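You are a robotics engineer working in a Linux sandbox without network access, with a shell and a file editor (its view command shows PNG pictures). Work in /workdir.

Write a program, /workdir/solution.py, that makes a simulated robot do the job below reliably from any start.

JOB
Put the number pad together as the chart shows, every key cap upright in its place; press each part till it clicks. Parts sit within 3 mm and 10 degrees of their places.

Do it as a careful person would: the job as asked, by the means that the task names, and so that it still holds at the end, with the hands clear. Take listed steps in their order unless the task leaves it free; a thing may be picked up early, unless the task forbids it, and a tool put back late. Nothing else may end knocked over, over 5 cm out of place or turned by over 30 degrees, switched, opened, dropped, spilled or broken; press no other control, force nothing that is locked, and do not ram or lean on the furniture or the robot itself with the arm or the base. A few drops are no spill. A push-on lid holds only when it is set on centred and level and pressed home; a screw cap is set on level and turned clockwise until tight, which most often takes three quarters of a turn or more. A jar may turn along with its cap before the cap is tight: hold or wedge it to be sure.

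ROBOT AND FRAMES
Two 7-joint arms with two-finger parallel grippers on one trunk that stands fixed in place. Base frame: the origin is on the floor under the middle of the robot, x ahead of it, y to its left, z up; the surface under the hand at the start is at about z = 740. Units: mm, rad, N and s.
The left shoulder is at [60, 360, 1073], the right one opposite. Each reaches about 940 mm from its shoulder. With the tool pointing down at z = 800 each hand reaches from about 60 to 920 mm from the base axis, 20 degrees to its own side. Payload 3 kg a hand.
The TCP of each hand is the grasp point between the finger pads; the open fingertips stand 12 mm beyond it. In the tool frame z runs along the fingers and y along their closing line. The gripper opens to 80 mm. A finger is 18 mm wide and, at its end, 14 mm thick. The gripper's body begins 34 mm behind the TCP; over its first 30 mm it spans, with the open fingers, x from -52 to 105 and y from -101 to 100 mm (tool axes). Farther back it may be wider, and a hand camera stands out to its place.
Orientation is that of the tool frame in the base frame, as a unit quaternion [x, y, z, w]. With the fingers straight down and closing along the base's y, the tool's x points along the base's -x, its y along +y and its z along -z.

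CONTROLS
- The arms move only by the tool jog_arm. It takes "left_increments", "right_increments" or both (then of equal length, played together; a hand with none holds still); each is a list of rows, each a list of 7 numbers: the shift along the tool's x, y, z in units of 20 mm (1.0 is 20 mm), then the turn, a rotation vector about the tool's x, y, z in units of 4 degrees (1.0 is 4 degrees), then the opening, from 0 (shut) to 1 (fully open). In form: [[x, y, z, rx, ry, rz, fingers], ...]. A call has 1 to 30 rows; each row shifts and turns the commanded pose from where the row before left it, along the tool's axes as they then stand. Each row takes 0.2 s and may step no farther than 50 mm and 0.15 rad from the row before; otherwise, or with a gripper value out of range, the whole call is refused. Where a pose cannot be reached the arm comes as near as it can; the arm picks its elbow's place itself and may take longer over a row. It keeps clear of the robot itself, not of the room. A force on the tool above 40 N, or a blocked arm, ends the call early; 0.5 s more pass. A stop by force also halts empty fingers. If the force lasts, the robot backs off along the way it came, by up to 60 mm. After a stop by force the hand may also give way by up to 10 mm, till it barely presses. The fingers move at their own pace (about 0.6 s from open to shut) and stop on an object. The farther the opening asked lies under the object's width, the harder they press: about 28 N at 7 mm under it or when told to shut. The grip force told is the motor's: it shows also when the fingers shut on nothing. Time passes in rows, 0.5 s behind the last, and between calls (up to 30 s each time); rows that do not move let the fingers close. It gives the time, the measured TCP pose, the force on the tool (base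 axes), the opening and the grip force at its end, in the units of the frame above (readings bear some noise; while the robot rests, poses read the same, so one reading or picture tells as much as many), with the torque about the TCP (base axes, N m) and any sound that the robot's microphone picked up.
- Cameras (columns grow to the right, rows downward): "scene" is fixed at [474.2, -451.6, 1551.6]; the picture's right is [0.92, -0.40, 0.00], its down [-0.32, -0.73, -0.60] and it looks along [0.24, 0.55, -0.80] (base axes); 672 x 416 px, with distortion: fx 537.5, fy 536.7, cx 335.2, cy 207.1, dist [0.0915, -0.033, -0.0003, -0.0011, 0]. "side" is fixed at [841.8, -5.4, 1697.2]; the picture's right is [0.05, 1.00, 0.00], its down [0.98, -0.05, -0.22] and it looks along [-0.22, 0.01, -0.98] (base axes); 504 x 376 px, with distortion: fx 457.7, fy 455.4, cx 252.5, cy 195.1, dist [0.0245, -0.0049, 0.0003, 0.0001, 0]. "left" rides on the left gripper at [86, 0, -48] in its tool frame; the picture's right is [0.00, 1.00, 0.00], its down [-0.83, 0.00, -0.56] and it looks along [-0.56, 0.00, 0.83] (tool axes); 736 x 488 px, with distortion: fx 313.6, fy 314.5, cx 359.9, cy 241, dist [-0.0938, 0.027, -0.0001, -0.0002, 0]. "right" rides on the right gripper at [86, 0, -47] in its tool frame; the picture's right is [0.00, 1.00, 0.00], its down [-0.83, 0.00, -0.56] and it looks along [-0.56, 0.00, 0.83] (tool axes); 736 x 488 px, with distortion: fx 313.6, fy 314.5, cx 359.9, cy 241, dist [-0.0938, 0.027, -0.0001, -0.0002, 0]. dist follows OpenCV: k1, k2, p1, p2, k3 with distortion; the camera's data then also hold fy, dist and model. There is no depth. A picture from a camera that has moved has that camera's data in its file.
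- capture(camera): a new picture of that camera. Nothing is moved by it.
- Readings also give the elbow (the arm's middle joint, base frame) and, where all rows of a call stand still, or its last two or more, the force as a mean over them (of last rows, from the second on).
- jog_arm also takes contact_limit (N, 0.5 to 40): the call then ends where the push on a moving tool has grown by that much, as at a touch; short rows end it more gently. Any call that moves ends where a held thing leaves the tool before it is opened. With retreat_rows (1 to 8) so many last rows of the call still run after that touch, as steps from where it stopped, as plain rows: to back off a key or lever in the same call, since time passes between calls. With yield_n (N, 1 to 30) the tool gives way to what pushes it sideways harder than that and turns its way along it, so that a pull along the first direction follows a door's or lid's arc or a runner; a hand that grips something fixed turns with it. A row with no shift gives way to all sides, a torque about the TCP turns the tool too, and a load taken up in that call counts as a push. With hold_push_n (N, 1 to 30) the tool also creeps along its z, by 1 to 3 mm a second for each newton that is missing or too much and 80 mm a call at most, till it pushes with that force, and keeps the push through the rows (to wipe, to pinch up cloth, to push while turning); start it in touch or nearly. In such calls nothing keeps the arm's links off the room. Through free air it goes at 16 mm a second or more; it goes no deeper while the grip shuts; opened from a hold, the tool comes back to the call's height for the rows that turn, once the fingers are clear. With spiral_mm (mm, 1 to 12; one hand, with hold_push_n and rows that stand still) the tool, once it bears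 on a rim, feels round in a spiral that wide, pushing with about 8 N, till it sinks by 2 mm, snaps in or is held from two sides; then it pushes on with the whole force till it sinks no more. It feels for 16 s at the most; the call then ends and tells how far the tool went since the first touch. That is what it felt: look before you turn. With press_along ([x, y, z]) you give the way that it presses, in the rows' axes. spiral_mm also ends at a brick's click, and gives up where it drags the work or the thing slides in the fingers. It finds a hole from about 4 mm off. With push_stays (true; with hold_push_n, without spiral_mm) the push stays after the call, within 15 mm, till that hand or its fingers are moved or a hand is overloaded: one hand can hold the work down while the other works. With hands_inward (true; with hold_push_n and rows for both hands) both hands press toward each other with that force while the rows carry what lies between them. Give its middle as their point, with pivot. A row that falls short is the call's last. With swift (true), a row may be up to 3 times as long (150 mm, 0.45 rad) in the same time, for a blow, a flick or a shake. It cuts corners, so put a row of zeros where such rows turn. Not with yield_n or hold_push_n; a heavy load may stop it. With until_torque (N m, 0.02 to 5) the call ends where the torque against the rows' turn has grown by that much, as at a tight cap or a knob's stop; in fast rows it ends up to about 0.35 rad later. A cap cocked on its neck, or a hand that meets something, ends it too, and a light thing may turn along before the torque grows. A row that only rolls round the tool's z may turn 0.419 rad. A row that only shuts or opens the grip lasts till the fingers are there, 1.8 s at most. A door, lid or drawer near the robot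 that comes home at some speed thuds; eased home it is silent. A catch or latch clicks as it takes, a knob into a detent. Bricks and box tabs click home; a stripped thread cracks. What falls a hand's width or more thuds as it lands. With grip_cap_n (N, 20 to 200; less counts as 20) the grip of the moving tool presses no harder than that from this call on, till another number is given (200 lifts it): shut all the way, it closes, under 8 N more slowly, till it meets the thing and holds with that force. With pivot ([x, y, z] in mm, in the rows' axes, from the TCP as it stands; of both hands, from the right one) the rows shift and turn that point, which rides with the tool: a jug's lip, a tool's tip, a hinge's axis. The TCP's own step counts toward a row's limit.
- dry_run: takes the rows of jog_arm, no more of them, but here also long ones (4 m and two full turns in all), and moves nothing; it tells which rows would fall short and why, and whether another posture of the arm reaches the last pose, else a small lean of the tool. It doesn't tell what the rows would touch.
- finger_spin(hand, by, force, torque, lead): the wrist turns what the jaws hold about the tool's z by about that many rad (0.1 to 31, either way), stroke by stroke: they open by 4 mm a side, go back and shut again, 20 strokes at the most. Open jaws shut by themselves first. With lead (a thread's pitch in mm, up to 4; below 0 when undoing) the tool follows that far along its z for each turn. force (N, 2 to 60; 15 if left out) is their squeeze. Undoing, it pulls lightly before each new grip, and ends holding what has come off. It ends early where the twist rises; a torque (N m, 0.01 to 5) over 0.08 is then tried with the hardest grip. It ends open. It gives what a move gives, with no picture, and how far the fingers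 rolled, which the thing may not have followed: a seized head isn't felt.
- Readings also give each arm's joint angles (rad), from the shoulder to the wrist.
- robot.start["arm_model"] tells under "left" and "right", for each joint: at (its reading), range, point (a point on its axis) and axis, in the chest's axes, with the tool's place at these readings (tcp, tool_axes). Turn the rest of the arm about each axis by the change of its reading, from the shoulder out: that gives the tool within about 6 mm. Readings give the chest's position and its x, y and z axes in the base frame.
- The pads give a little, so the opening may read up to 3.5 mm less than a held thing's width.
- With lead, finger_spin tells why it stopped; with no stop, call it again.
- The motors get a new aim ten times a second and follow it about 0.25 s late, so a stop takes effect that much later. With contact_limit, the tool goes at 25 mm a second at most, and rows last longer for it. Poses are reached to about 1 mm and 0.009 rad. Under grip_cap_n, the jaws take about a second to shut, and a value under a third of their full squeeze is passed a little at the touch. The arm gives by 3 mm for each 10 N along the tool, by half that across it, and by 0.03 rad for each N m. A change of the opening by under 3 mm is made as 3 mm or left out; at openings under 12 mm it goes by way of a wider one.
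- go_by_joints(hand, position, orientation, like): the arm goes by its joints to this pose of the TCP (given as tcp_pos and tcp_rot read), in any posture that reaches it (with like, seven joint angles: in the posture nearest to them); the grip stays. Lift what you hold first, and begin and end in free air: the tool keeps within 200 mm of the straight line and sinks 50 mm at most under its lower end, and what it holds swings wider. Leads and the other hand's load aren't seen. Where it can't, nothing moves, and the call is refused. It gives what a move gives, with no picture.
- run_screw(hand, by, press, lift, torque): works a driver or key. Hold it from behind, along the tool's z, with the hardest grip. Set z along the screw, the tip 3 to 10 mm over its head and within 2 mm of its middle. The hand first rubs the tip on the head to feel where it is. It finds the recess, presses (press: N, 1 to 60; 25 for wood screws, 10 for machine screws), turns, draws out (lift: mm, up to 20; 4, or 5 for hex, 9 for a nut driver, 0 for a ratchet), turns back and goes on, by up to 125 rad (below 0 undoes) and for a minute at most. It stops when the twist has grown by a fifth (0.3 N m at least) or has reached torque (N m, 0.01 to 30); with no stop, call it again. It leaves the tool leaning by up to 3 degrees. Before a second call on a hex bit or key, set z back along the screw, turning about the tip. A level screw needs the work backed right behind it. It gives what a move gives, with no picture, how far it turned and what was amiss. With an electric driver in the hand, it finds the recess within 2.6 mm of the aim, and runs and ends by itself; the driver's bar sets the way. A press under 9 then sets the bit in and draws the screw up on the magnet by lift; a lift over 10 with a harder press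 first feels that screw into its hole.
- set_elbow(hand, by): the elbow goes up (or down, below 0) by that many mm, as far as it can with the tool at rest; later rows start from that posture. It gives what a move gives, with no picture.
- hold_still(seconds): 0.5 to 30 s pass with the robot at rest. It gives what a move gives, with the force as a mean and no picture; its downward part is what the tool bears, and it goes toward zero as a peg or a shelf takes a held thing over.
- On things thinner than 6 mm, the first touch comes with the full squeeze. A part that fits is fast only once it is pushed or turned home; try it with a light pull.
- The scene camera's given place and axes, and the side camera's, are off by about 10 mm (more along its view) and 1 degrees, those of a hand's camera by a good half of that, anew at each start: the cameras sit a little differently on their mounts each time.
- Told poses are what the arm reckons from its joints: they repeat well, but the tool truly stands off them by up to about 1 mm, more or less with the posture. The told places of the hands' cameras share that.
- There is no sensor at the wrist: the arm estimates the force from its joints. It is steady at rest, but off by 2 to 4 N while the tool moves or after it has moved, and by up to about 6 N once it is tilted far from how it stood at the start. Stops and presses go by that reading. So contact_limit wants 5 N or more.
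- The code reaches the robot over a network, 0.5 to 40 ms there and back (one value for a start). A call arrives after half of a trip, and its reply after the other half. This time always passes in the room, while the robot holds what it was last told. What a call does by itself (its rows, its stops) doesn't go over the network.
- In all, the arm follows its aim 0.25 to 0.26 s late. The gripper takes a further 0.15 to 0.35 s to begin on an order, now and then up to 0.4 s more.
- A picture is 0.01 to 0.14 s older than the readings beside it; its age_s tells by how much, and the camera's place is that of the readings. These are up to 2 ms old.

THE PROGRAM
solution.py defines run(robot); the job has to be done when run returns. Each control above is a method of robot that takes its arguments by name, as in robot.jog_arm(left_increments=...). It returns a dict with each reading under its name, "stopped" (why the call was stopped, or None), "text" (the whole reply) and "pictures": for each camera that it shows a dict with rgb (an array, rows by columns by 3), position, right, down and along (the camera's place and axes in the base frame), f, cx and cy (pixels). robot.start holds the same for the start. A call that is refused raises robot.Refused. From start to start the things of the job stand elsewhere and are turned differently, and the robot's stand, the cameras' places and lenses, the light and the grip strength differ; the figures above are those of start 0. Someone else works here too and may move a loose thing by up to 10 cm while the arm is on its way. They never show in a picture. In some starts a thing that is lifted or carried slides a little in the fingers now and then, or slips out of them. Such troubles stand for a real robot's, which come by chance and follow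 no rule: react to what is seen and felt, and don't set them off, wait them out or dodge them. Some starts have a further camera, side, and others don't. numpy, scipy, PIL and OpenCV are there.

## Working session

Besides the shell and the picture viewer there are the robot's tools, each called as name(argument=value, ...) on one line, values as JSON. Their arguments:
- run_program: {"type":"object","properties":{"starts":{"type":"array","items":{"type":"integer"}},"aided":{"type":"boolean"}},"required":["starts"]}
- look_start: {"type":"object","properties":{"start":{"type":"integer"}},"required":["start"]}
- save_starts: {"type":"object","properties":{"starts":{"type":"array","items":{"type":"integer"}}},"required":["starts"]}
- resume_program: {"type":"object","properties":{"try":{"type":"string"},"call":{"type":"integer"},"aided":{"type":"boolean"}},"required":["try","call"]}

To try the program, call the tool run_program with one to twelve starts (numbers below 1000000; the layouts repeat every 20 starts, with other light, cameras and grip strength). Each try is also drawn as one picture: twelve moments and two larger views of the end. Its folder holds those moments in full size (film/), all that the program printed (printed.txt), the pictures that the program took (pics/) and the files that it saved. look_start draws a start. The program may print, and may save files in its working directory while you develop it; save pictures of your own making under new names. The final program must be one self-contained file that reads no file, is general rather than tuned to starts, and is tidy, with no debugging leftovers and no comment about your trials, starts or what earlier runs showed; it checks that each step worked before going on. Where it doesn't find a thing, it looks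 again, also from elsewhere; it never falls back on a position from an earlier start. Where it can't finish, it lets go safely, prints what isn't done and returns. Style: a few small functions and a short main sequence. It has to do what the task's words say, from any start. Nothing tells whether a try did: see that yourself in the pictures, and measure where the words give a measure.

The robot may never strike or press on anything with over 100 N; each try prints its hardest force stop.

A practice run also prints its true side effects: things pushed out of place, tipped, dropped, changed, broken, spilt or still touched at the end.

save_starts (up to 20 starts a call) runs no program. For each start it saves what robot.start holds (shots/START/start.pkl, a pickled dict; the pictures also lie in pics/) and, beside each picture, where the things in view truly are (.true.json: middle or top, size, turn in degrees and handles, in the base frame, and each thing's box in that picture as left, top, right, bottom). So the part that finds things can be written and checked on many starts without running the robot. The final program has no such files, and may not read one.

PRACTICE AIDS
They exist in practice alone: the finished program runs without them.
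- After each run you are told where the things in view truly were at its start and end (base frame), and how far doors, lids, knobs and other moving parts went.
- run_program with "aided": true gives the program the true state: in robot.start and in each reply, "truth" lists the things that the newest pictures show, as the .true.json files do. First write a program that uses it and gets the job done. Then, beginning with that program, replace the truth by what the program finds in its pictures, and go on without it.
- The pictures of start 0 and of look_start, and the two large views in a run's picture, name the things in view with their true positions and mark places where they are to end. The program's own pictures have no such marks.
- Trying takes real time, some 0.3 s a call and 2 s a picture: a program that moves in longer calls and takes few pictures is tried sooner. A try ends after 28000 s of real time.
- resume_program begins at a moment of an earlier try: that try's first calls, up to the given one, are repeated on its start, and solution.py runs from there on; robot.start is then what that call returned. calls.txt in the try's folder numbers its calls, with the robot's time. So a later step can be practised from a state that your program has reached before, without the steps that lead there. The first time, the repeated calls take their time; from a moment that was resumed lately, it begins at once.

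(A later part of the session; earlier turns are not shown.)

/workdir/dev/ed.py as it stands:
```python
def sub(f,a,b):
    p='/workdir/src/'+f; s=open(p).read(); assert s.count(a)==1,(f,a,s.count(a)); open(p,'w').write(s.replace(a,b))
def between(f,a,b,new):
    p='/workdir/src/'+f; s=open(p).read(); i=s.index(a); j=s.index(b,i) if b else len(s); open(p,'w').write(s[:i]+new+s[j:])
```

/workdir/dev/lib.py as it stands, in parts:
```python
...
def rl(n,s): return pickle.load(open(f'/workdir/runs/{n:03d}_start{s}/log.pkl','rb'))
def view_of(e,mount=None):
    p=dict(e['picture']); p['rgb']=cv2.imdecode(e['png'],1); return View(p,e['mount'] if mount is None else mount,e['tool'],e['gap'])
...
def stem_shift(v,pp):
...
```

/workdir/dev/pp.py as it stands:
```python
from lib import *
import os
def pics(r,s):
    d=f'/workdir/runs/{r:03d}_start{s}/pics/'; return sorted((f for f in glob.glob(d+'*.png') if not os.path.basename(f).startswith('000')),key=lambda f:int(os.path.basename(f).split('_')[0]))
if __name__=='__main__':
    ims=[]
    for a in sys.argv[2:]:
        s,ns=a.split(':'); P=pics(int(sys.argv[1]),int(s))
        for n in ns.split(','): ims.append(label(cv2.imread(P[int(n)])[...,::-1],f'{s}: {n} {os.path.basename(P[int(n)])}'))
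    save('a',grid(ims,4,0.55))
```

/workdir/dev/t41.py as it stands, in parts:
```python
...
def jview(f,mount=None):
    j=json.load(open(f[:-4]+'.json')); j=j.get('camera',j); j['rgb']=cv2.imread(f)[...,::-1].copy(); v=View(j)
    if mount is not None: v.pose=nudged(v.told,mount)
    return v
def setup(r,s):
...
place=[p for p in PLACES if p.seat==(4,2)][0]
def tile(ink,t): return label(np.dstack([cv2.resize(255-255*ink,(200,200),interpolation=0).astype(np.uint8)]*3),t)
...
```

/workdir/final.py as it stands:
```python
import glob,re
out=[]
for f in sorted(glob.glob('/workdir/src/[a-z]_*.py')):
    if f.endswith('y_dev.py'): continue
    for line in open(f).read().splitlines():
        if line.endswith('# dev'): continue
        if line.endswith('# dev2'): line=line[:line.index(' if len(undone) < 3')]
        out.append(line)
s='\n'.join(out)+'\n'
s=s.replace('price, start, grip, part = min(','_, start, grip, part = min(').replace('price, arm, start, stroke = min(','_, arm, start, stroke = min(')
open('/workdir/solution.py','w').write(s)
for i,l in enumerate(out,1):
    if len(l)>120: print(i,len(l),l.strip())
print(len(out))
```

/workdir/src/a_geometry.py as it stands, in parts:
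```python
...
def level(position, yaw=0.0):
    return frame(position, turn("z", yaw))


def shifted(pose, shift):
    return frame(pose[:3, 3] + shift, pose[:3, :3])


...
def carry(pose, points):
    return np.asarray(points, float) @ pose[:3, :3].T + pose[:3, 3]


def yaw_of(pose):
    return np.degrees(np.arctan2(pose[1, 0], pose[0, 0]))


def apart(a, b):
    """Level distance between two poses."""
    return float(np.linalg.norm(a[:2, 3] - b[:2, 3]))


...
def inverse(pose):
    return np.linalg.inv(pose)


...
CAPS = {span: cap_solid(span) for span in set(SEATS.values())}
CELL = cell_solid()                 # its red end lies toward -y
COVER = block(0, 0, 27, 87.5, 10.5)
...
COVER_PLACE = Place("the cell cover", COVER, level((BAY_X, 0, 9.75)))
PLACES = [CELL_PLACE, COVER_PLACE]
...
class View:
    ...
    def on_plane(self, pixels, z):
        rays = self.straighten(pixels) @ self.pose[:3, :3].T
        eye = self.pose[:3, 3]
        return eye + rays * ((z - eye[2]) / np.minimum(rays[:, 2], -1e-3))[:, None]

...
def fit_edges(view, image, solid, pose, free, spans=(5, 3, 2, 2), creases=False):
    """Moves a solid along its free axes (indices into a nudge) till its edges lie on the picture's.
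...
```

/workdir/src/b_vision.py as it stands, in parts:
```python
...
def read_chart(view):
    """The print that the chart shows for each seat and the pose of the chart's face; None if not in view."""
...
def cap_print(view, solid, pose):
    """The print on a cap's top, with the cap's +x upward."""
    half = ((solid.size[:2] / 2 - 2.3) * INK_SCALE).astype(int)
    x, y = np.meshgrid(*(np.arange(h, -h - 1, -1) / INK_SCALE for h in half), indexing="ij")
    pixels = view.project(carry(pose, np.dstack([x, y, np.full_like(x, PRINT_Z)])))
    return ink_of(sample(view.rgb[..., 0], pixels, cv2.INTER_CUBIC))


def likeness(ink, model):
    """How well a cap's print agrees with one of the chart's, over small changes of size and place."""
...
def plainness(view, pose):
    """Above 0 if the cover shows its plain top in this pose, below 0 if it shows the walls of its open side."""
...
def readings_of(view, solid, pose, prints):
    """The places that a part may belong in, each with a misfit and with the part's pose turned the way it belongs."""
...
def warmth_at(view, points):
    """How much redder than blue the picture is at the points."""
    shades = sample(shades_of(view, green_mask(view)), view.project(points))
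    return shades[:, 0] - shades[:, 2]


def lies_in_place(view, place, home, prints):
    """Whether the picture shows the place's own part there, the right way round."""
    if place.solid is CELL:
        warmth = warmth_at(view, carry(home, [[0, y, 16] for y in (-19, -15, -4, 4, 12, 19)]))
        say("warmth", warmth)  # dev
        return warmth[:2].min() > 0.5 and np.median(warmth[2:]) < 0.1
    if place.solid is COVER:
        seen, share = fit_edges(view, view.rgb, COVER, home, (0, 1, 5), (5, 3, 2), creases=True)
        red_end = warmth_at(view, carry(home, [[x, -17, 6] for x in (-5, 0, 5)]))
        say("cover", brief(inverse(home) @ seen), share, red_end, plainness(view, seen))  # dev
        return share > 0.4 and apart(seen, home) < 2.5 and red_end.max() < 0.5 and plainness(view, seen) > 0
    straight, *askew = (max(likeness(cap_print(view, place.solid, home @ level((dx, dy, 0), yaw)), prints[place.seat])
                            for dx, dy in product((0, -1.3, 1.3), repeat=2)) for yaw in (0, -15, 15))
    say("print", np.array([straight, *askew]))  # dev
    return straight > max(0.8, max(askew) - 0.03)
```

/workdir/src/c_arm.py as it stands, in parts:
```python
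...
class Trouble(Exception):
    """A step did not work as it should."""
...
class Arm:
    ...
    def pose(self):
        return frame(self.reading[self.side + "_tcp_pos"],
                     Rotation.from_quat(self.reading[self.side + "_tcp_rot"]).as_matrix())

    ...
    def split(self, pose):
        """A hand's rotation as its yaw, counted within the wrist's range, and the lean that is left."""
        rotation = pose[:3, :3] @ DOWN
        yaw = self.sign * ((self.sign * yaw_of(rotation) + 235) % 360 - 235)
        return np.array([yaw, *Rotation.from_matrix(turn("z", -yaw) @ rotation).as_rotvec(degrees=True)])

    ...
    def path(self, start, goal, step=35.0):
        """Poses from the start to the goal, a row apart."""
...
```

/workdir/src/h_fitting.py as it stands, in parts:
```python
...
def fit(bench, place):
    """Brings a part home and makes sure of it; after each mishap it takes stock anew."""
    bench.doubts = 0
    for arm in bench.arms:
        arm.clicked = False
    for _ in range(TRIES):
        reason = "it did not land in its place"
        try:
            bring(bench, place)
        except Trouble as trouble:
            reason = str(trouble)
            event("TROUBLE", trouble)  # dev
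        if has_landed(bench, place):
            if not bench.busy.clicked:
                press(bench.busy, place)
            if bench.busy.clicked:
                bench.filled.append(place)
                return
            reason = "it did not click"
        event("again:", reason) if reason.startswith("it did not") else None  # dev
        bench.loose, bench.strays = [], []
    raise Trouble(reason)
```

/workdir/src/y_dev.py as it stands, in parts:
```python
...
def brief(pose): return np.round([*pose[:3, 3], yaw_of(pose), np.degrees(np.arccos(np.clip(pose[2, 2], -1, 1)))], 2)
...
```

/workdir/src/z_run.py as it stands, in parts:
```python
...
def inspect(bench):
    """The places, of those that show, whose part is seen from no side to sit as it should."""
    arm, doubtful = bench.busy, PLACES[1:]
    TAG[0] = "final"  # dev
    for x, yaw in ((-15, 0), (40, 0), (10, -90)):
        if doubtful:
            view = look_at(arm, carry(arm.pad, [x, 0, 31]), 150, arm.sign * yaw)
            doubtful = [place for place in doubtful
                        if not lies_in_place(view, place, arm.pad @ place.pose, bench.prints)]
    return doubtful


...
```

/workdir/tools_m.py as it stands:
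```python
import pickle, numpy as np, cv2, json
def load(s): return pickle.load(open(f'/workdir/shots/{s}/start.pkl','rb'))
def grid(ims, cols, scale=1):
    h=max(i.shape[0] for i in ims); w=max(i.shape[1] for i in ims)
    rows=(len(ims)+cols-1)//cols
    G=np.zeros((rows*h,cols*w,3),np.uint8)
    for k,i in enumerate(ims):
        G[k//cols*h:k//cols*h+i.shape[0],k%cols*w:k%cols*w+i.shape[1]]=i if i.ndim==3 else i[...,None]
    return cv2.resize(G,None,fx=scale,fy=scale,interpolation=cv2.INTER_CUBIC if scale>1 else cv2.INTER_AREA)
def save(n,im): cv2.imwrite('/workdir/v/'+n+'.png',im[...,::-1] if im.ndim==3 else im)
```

```bash
cd /workdir/dev && cat > e60.py <<'EOF'
from ed import *
sub('b_vision.py','''def lies_in_place(view, place, home, prints):
    """Whether the picture shows the place's own part there, the right way round."""''','''def lies_in_place(view, place, home, prints, offsets=(0, -1.3, 1.3)):
    """Whether the picture shows the place's own part there, the right way round; a print is sought at the offsets."""''')
sub('b_vision.py','for dx, dy in product((0, -1.3, 1.3), repeat=2)) for yaw','for dx, dy in product(offsets, repeat=2)) for yaw')
sub('z_run.py','''    """The places, of those that show, whose part is seen from no side to sit as it should."""
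    arm, doubtful = bench.busy, PLACES[1:]
''','''    """The places, of those that show, whose part is seen from no side to sit as it should.

    No bare stem is left to set a picture right by, so the prints are sought more widely."""
    arm, doubtful, offsets = bench.busy, PLACES[1:], np.linspace(-2.1, 2.1, 7)
''')
sub('z_run.py','arm.pad @ place.pose, bench.prints)]','arm.pad @ place.pose, bench.prints, offsets)]')
sub('h_fitting.py','''        bench.loose, bench.strays = [], []
    raise Trouble(reason)''','''        print(f"Another try at {place.name}: {reason}.")
        bench.loose, bench.strays = [], []
    raise Trouble(reason)''')
EOF
python e60.py && cat > t42.py <<'EOF'
from t41 import *
off=np.linspace(-2.1,2.1,7)
for r,s in ((35,33),(35,38),(35,29),(35,31),(33,20),(33,25)):
    P,cal,prints,cf=setup(r,s); 
    fin=[]
    for f in P[-3:]:
        side=os.path.basename(f)[:-4].split('_')[1]; v=jview(f,cal[side][0]); c=v.on_plane([v.centre],781)[0]
        if abs(c[1]-5)<6 and v.pose[2,3]>890: fin.append((v,cal[side][1]))
    t=time.time(); res=[]
    for d in product((-1,0,1),repeat=2):
        old=[nm(q) for q in PLACES[1:] if not any(lies_in_place(v,q,shifted(pad,[*d,0])@q.pose,prints) for v,pad in fin)]
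        new=[nm(q) for q in PLACES[1:] if not any(lies_in_place(v,q,shifted(pad,[*d,0])@q.pose,prints,off) for v,pad in fin)]
        res.append((old,new))
    v,pad=fin[0]
    turned=[(nm(q),a) for q in PLACES[2:] for a in (20,90,180,270) if (q.solid is CAPS[1,1] or a in (20,180)) and lies_in_place(v,q,pad@q.pose@level((0,0,0),a),prints,off)]
    wrong=[(nm(q),nm(p)) for q in PLACES[2:] for p in PLACES[2:] if p is not q and p.solid is q.solid and lies_in_place(v,q,pad@p.pose,prints,off)]
    print(r,s,len(fin),'old',[o for o,n in res if o],'new',[n for o,n in res if n],'turned pass',turned,'wrong pass',wrong,round(time.time()-t),flush=True)
EOF
timeout 560 python t42.py
```

```text
35 33 2 old [['.'], ['.'], ['.']] new [] turned pass [('/', 180), ('9', 180), ('0', 180), ('1', 180), ('5', 180), ('+', 180), ('8', 180), ('6', 180), ('2', 180)] wrong pass [('-', '*'), ('*', '-'), ('9', '3'), ('9', '5'), ('9', '8'), ('9', '6'), ('3', '9'), ('3', '5'), ('3', '8'), ('3', '2'), ('5', '9'), ('5', '3'), ('5', '8'), ('5', '6'), ('8', '9'), ('8', '3'), ('8', '5'), ('8', '6'), ('6', '9'), ('6', '5'), ('6', '8'), ('2', '3')] 196
35 38 2 old [['Ent'], ['Ent'], ['.', 'Ent']] new [] turned pass [('*', 270), ('/', 180), ('9', 180), ('0', 180), ('1', 180), ('5', 180), ('+', 180), ('8', 180), ('6', 180), ('2', 180)] wrong pass [('-', '*'), ('*', '-'), ('9', '3'), ('9', '5'), ('9', '8'), ('9', '6'), ('3', '9'), ('3', '8'), ('3', '2'), ('5', '9'), ('5', '3'), ('5', '8'), ('5', '6'), ('8', '9'), ('8', '3'), ('8', '5'), ('8', '6'), ('6', '9'), ('6', '3'), ('6', '5'), ('6', '8'), ('2', '3')] 195
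```

```bash
cd /workdir/dev && nproc && ls -d ../runs/0{27,28,29,30,31,32,34}_* | xargs -n1 basename | tr '\n' ' '; cat > t43.py <<'EOF'
from lib import *
import re, os
from multiprocessing import Pool
cv2.setNumThreads(1)
def margin(v,place,home,prints,offsets=(0,-1.3,1.3)):
    ag=lambda p: likeness(cap_print(v,place.solid,p),prints[place.seat])
    st=max((home@level((dx,dy,0),0) for dx,dy in product(offsets,repeat=2)),key=ag)
    own=ag(st); rv=[(1-m,nm(p),round(yaw_of(inverse(st)@u))) for p,m,u in readings_of(v,place.solid,st,prints)]
    rv=max(rv,default=(0,'',0))
    return own,own-rv[0],rv[1:]
def one(d):
    r,s=map(int,re.findall(r'(\d+)_start(\d+)',d)[0])
    if not os.path.exists(d+'/log.pkl'): return [],[]
    L=rl(r,s); prints=None
    for e in L:
        if e['tag']=='chart' and prints is None: prints,_=read_chart(view_of(e)) or (None,None)
    T=open(d+'/trace.txt').read().split('\n'); pos=[]; neg=[]; last=None
    byname={nm(p):p for p in PLACES}
    for l in T:
        m=re.match(r'\s+# picture (\d+) landed',l)
        if m: last=int(m.group(1))
        m=re.match(r'OK (\S+) ',l)
        if m and m.group(1) in byname and last is not None and byname[m.group(1)].seat:
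            q=byname[m.group(1)]; e=L[last]; v=view_of(e); pad=e['pad']; sh=stem_shift(v,pad)
            if np.isfinite(sh).all(): pad=shifted(pad,[*sh,0])
            home=pad@q.pose
            pos.append((r,s,nm(q),*margin(v,q,home,prints)))
            for a in (90,180,270):
                if q.solid is CAPS[1,1] or a==180: neg.append((r,s,nm(q),f'turn{a}',*margin(v,q,home@level((0,0,0),a),prints)))
    return pos,neg
if __name__=='__main__':
    D=[d for r in (27,30,31,34) for d in glob.glob(f'/workdir/runs/{r:03d}_*')]
    R=Pool(4).map(one,D); pos=sum((p for p,n in R),[]); neg=sum((n for p,n in R),[])
    print(len(pos),len(neg))
    for p in sorted(pos,key=lambda p:p[4])[:15]: print(p[:3],np.round(p[3:5],3),p[5])
    from collections import Counter
    for tol in (9,0.05,0.04,0.03,0.02): print(tol,Counter((n[2],n[3]) for n in neg if n[4]>0.8 and n[5]>-tol))
EOF
timeout 560 python t43.py
```

```text
2
027_start11 027_start12 027_start13 027_start14 027_start15 027_start16 028_start17 028_start18 029_start18 030_start10 030_start17 030_start18 031_start0 031_start1 031_start11 031_start2 031_start9 032_start0 032_start1 032_start2 032_start9 034_start22 034_start27 034_start28 204 540
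(34, 22, '/') [ 0.95 -0.03] ('/', 180)
(30, 17, '9') [ 0.96 -0.02] ('6', 180)
(34, 27, '9') [ 0.96 -0.02] ('6', 180)
(30, 18, '9') [ 0.97 -0.02] ('6', 180)
(30, 18, '6') [ 0.97 -0.02] ('9', 180)
(27, 12, '0') [ 0.96 -0.02] ('0', 180)
(34, 27, '/') [ 0.97 -0.02] ('/', 180)
(27, 13, '9') [ 0.97 -0.01] ('6', 180)
(34, 27, '0') [ 0.97 -0.01] ('0', 180)
(27, 15, '+') [ 0.96 -0.01] ('+', 180)
(34, 27, '6') [ 0.98 -0.01] ('9', 180)
(27, 11, '0') [ 0.94 -0.01] ('0', 180)
(34, 28, '9') [ 0.98 -0.01] ('6', 180)
(30, 10, '6') [ 0.98 -0.01] ('9', 180)
(34, 28, '6') [ 0.96 -0.01] ('9', 180)
9 Counter({('/', 'turn180'): 12, ('9', 'turn180'): 12, ('0', 'turn180'): 12, ('1', 'turn180'): 12, ('5', 'turn180'): 12, ('+', 'turn180'): 12, ('8', 'turn180'): 12, ('6', 'turn180'): 12, ('2', 'turn180'): 12, ('*', 'turn270'): 6, ('3', 'turn180'): 3, ('*', 'turn90'): 2})
0.05 Counter({('/', 'turn180'): 12, ('0', 'turn180'): 12, ('8', 'turn180'): 10, ('+', 'turn180'): 9, ('5', 'turn180'): 6, ('*', 'turn270'): 5, ('*', 'turn90'): 2})
0.04 Counter({('/', 'turn180'): 12, ('0', 'turn180'): 12, ('+', 'turn180'): 9, ('8', 'turn180'): 9, ('5', 'turn180'): 6, ('*', 'turn270'): 5, ('*', 'turn90'): 2})
0.03 Counter({('/', 'turn180'): 12, ('0', 'turn180'): 12, ('+', 'turn180'): 9, ('8', 'turn180'): 7, ('5', 'turn180'): 5, ('*', 'turn270'): 5, ('*', 'turn90'): 1})
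0.02 Counter({('/', 'turn180'): 12, ('0', 'turn180'): 11, ('+', 'turn180'): 9, ('*', 'turn270'): 5, ('5', 'turn180'): 3, ('8', 'turn180'): 2, ('*', 'turn90'): 1})
```

```bash
cd /workdir/dev && cat > e61.py <<'EOF'
from ed import *
between('b_vision.py','def lies_in_place(',None,'''def shows_print(view, place, home, prints, offsets):
    """Whether the cap there bears the place's print, neither askew nor clearly more like another or a turned one."""
    def agreement(pose):
        return likeness(cap_print(view, place.solid, pose), prints[place.seat])

    straight, *askew = (max((home @ level((dx, dy, 0), yaw) for dx, dy in product(offsets, repeat=2)), key=agreement)
                        for yaw in (0, -15, 15))
    rival = max((1 - misfit for _, misfit, _ in readings_of(view, place.solid, straight, prints)), default=0)
    say("print", np.array([agreement(straight), *map(agreement, askew), rival]))  # dev
    return agreement(straight) > max(0.8, max(map(agreement, askew)) - 0.03, rival - 0.06)


def lies_in_place(view, place, home, prints, offsets=(0, -1.3, 1.3)):
    """Whether the picture shows the place's own part there, the right way round; a print is sought at the offsets."""
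    if place.solid is CELL:
        warmth = warmth_at(view, carry(home, [[0, y, 16] for y in (-19, -15, -4, 4, 12, 19)]))
        say("warmth", warmth)  # dev
        return warmth[:2].min() > 0.5 and np.median(warmth[2:]) < 0.1
    if place.solid is COVER:
        seen, share = fit_edges(view, view.rgb, COVER, home, (0, 1, 5), (5, 3, 2), creases=True)
        red_end = warmth_at(view, carry(home, [[x, -17, 6] for x in (-5, 0, 5)]))
        say("cover", brief(inverse(home) @ seen), share, red_end, plainness(view, seen))  # dev
        return share > 0.4 and apart(seen, home) < 2.5 and red_end.max() < 0.5 and plainness(view, seen) > 0
    return shows_print(view, place, home, prints, offsets)
''')
EOF
python e61.py && cat > t42.py <<'EOF'
from t41 import *
from multiprocessing import Pool
cv2.setNumThreads(1)
off=np.linspace(-2.1,2.1,7)
def one(a):
    r,s,negs=a
    P,cal,prints,cf=setup(r,s); fin=[]
    for f in P[-3:]:
        side=os.path.basename(f)[:-4].split('_')[1]; v=jview(f,cal[side][0]); c=v.on_plane([v.centre],781)[0]
        if abs(c[1]-5)<6 and v.pose[2,3]>890: fin.append((v,cal[side][1]))
    t=time.time()
    new=[[nm(q) for q in PLACES[1:] if not any(lies_in_place(v,q,shifted(pad,[*d,0])@q.pose,prints,off) for v,pad in fin)] for d in ((1,1),(-1,-1))]
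    t=time.time()-t; v,pad=fin[0]; wrong=None
    if negs: wrong=[(nm(q),nm(p)) for q in PLACES[2:] for p in PLACES[2:] if p is not q and p.solid is q.solid and nm(q) in '-*935862' and nm(p) in '-*935862' and lies_in_place(v,q,pad@p.pose,prints,off)]
    print(r,s,len(fin),'false alarms',new,'wrong pass',wrong,round(t/2,1),flush=True)
Pool(2).map(one,[(35,33,1),(35,38,1)]+[(35,s,0) for s in (29,30,31,32,35,36,37)]+[(33,s,0) for s in range(19,29)],1)
EOF
timeout 570 python t42.py
```

```text
35 33 2 false alarms [[], []] wrong pass [('*', '-')] 10.5
35 38 2 false alarms [[], []] wrong pass [('*', '-'), ('5', '6'), ('6', '5')] 11.2
35 29 2 false alarms [[], []] wrong pass None 10.8
35 30 1 false alarms [[], ['cell cover']] wrong pass None 10.1
35 35 2 false alarms [[], []] wrong pass None 10.2
35 32 1 false alarms [[], []] wrong pass None 10.4
35 36 1 false alarms [[], []] wrong pass None 10.5
35 37 3 false alarms [['cell cover', '-'], []] wrong pass None 13.2
33 19 1 false alarms [[], []] wrong pass None 11.8
33 20 1 false alarms [[], []] wrong pass None 10.5
33 21 1 false alarms [[], ['cell cover']] wrong pass None 11.1
33 22 1 false alarms [[], []] wrong pass None 11.2
33 23 1 false alarms [['-'], ['cell cover', '-']] wrong pass None 10.9
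33 24 2 false alarms [[], []] wrong pass None 10.7
33 25 2 false alarms [[], []] wrong pass None 10.6
33 26 1 false alarms [[], []] wrong pass None 10.7
33 27 2 false alarms [[], []] wrong pass None 10.9multiprocessing.pool.RemoteTraceback: 
"""
Traceback (most recent call last):
  File "/workdir/dev/t42.py", line 13, in one
    t=time.time()-t; v,pad=fin[0]; wrong=None
                           ~~~^^^
IndexError: list index out of range
"""

The above exception was the direct cause of the following exception:

Traceback (most recent call last):
  File "/workdir/dev/t42.py", line 16, in <module>
    Pool(2).map(one,[(35,33,1),(35,38,1)]+[(35,s,0) for s in (29,30,31,32,35,36,37)]+[(33,s,0) for s in range(19,29)],1)
    ~~~~~~~~~~~^^^^^^^^^^^^^^^^^^^^^^^^^^^^^^^^^^^^^^^^^^^^^^^^^^^^^^^^^^^^^^^^^^^^^^^^^^^^^^^^^^^^^^^^^^^^^^^^^^^^^^^^^
IndexError: list index out of range
```

```bash
cd /workdir/dev && cat > t44.py <<'EOF'
from t41 import *
off=np.linspace(-2.1,2.1,7); q=[p for p in PLACES if p.seat==(0,3)][0]; ims=[]
for r,s in ((35,37),(33,23)):
    P,cal,prints,cf=setup(r,s); ims.append(tile(prints[q.seat],f'{s} chart'))
    for f in P[-3:]:
        side=os.path.basename(f)[:-4].split('_')[1]; v=jview(f,cal[side][0]); pad=cal[side][1]
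        ims.append(tile(cap_print(v,q.solid,pad@q.pose),os.path.basename(f)))
        for d in ((0,0),(1,1),(-1,-1)):
            TRACE.clear(); ok=lies_in_place(v,q,shifted(pad,[*d,0])@q.pose,prints,off); t=list(TRACE)
            TRACE.clear(); ok2=lies_in_place(v,COVER_PLACE,shifted(pad,[*d,0])@COVER_PLACE.pose,prints,off)
            print(s,os.path.basename(f),d,ok,t,ok2,TRACE)
save('a',grid(ims,4,1))
EOF
timeout 500 python t44.py
```

```text
37 990_right.png (0, 0) True ['print [0.81 0.34 0.3  0.81]'] False ['cover [-1.72 -0.33  0.   -0.09  0.  ] 0.6287878787878788 [0.27 0.11 0.12] -0.18']
37 990_right.png (1, 1) False ['print [0.16 0.12 0.09 0.  ]'] False ['cover [-2.67 -1.35  0.   -0.31  0.  ] 0.6666666666666666 [0.2  0.12 0.14] -0.18']
37 990_right.png (-1, -1) True ['print [0.91 0.39 0.33 0.91]'] False ['cover [-0.72  0.67  0.   -0.19  0.  ] 0.6212121212121212 [0.31 0.12 0.12] -0.18']
37 1000_right.png (0, 0) True ['print [0.94 0.34 0.39 0.94]'] False ['cover [-1.57 -0.49  0.   -0.47  0.  ] 0.7121212121212122 [0.16 0.11 0.12] -0.18']
37 1000_right.png (1, 1) False ['print [0.25 0.15 0.19 0.  ]'] False ['cover [-1.92 -1.51  0.   -1.87  0.  ] 0.5984848484848485 [0.13 0.11 0.12] -0.18']
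37 1000_right.png (-1, -1) True ['print [0.97 0.37 0.42 0.97]'] False ['cover [-0.58  0.51  0.   -0.48  0.  ] 0.7121212121212122 [0.2  0.12 0.1 ] -0.18']
37 1003_right.png (0, 0) True ['print [0.98 0.5  0.45 0.98]'] True ['cover [-1.36 -0.81  0.   -0.3   0.  ] 0.7651515151515151 [0.17 0.16 0.16] 0.07679706096649169']
37 1003_right.png (1, 1) False ['print [0.58 0.25 0.27 0.  ]'] False ['cover [-2.34 -1.81  0.   -0.23  0.  ] 0.7575757575757576 [0.16 0.16 0.16] 0.07661399275064468']
37 1003_right.png (-1, -1) True ['print [0.98 0.46 0.41 0.98]'] True ['cover [-0.37  0.19  0.   -0.29  0.  ] 0.7651515151515151 [0.18 0.18 0.16] 0.07705324172973632']
23 698_right.png (0, 0) False ['print [0.61 0.57 0.41 0.  ]'] True ['cover [-0.12 -0.15  0.   -0.13  0.  ] 0.48148148148148145 [0.12 0.12 0.11] 0.1190801191329956']
23 698_right.png (1, 1) False ['print [0.44 0.44 0.34 0.78]'] True ['cover [-1.1  -1.09  0.   -0.07  0.  ] 0.5 [0.11 0.12 0.13] 0.11873655796051025']
23 698_right.png (-1, -1) False ['print [0.65 0.56 0.57 0.  ]'] True ['cover [ 0.88  0.81  0.   -0.16  0.  ] 0.48148148148148145 [0.13 0.13 0.1 ] 0.11857793137431144']
23 709_right.png (0, 0) False ['print [0.69 0.65 0.56 0.  ]'] True ['cover [-0.45  0.64  0.    0.09  0.  ] 0.6212121212121212 [0.11 0.12 0.09] 0.10949660867452621']
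23 709_right.png (1, 1) False ['print [0.6  0.62 0.37 0.  ]'] True ['cover [-1.44 -0.35  0.    0.07  0.  ] 0.6136363636363636 [0.1  0.11 0.11] 0.10982387542724609']
23 709_right.png (-1, -1) False ['print [0.7  0.67 0.7  0.  ]'] True ['cover [0.56 1.62 0.   0.09 0.  ] 0.5833333333333334 [0.14 0.12 0.12] 0.10984497547149658']
23 718_right.png (0, 0) False ['print [0.76 0.86 0.64 0.76]'] False ['cover [ 0.04  0.67  0.   -0.76  0.  ] 0.6742424242424242 [0.15 0.13 0.11] -0.0292096358537674']
23 718_right.png (1, 1) False ['print [0.73 0.86 0.35 0.  ]'] True ['cover [-0.87 -0.32  0.   -0.76  0.  ] 0.6590909090909091 [0.11 0.11 0.13] 0.01075685799121856']
23 718_right.png (-1, -1) False ['print [0.77 0.85 0.76 0.77]'] False ['cover [ 0.88  1.65  0.   -0.77  0.  ] 0.6818181818181818 [0.16 0.13 0.11] -0.0909941565990448']
```

```bash
cd /workdir && python final.py && python -m py_compile solution.py && cp solution.py bak/final_036.py && rm -rf bak/src_036 && cp -r src bak/src_036 && diff bak/final_035.py solution.py; grep -n "print(\|open(\|pickle\|# dev\|say(\|event(" solution.py; md5sum solution.py
```

```text
1835
655,656c655,667
< def lies_in_place(view, place, home, prints):
<     """Whether the picture shows the place's own part there, the right way round."""
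---
> def shows_print(view, place, home, prints, offsets):
>     """Whether the cap there bears the place's print, neither askew nor clearly more like another or a turned one."""
>     def agreement(pose):
>         return likeness(cap_print(view, place.solid, pose), prints[place.seat])
> 
>     straight, *askew = (max((home @ level((dx, dy, 0), yaw) for dx, dy in product(offsets, repeat=2)), key=agreement)
>                         for yaw in (0, -15, 15))
>     rival = max((1 - misfit for _, misfit, _ in readings_of(view, place.solid, straight, prints)), default=0)
>     return agreement(straight) > max(0.8, max(map(agreement, askew)) - 0.03, rival - 0.06)
> 
> 
> def lies_in_place(view, place, home, prints, offsets=(0, -1.3, 1.3)):
>     """Whether the picture shows the place's own part there, the right way round; a print is sought at the offsets."""
664,666c675
<     straight, *askew = (max(likeness(cap_print(view, place.solid, home @ level((dx, dy, 0), yaw)), prints[place.seat])
<                             for dx, dy in product((0, -1.3, 1.3), repeat=2)) for yaw in (0, -15, 15))
<     return straight > max(0.8, max(askew) - 0.03)
---
>     return shows_print(view, place, home, prints, offsets)
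1774a1784
>         print(f"Another try at {place.name}: {reason}.")
1800,1801c1810,1813
<     """The places, of those that show, whose part is seen from no side to sit as it should."""
<     arm, doubtful = bench.busy, PLACES[1:]
---
>     """The places, of those that show, whose part is seen from no side to sit as it should.
> 
>     No bare stem is left to set a picture right by, so the prints are sought more widely."""
>     arm, doubtful, offsets = bench.busy, PLACES[1:], np.linspace(-2.1, 2.1, 7)
1806c1818
<                         if not lies_in_place(view, place, arm.pad @ place.pose, bench.prints)]
---
>                         if not lies_in_place(view, place, arm.pad @ place.pose, bench.prints, offsets)]
500:def cap_print(view, solid, pose):
606:    ink, readings = cap_print(view, solid, pose), []
655:def shows_print(view, place, home, prints, offsets):
658:        return likeness(cap_print(view, place.solid, pose), prints[place.seat])
675:    return shows_print(view, place, home, prints, offsets)
1784:        print(f"Another try at {place.name}: {reason}.")
1830:        print(f"Stopped: {trouble}.")
1835:    print("Not done: " + "; ".join(place.name for place in undone) if undone else "The number pad is together.")
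fa620ccfa75d1e5fec352e71901deae5  solution.py
```

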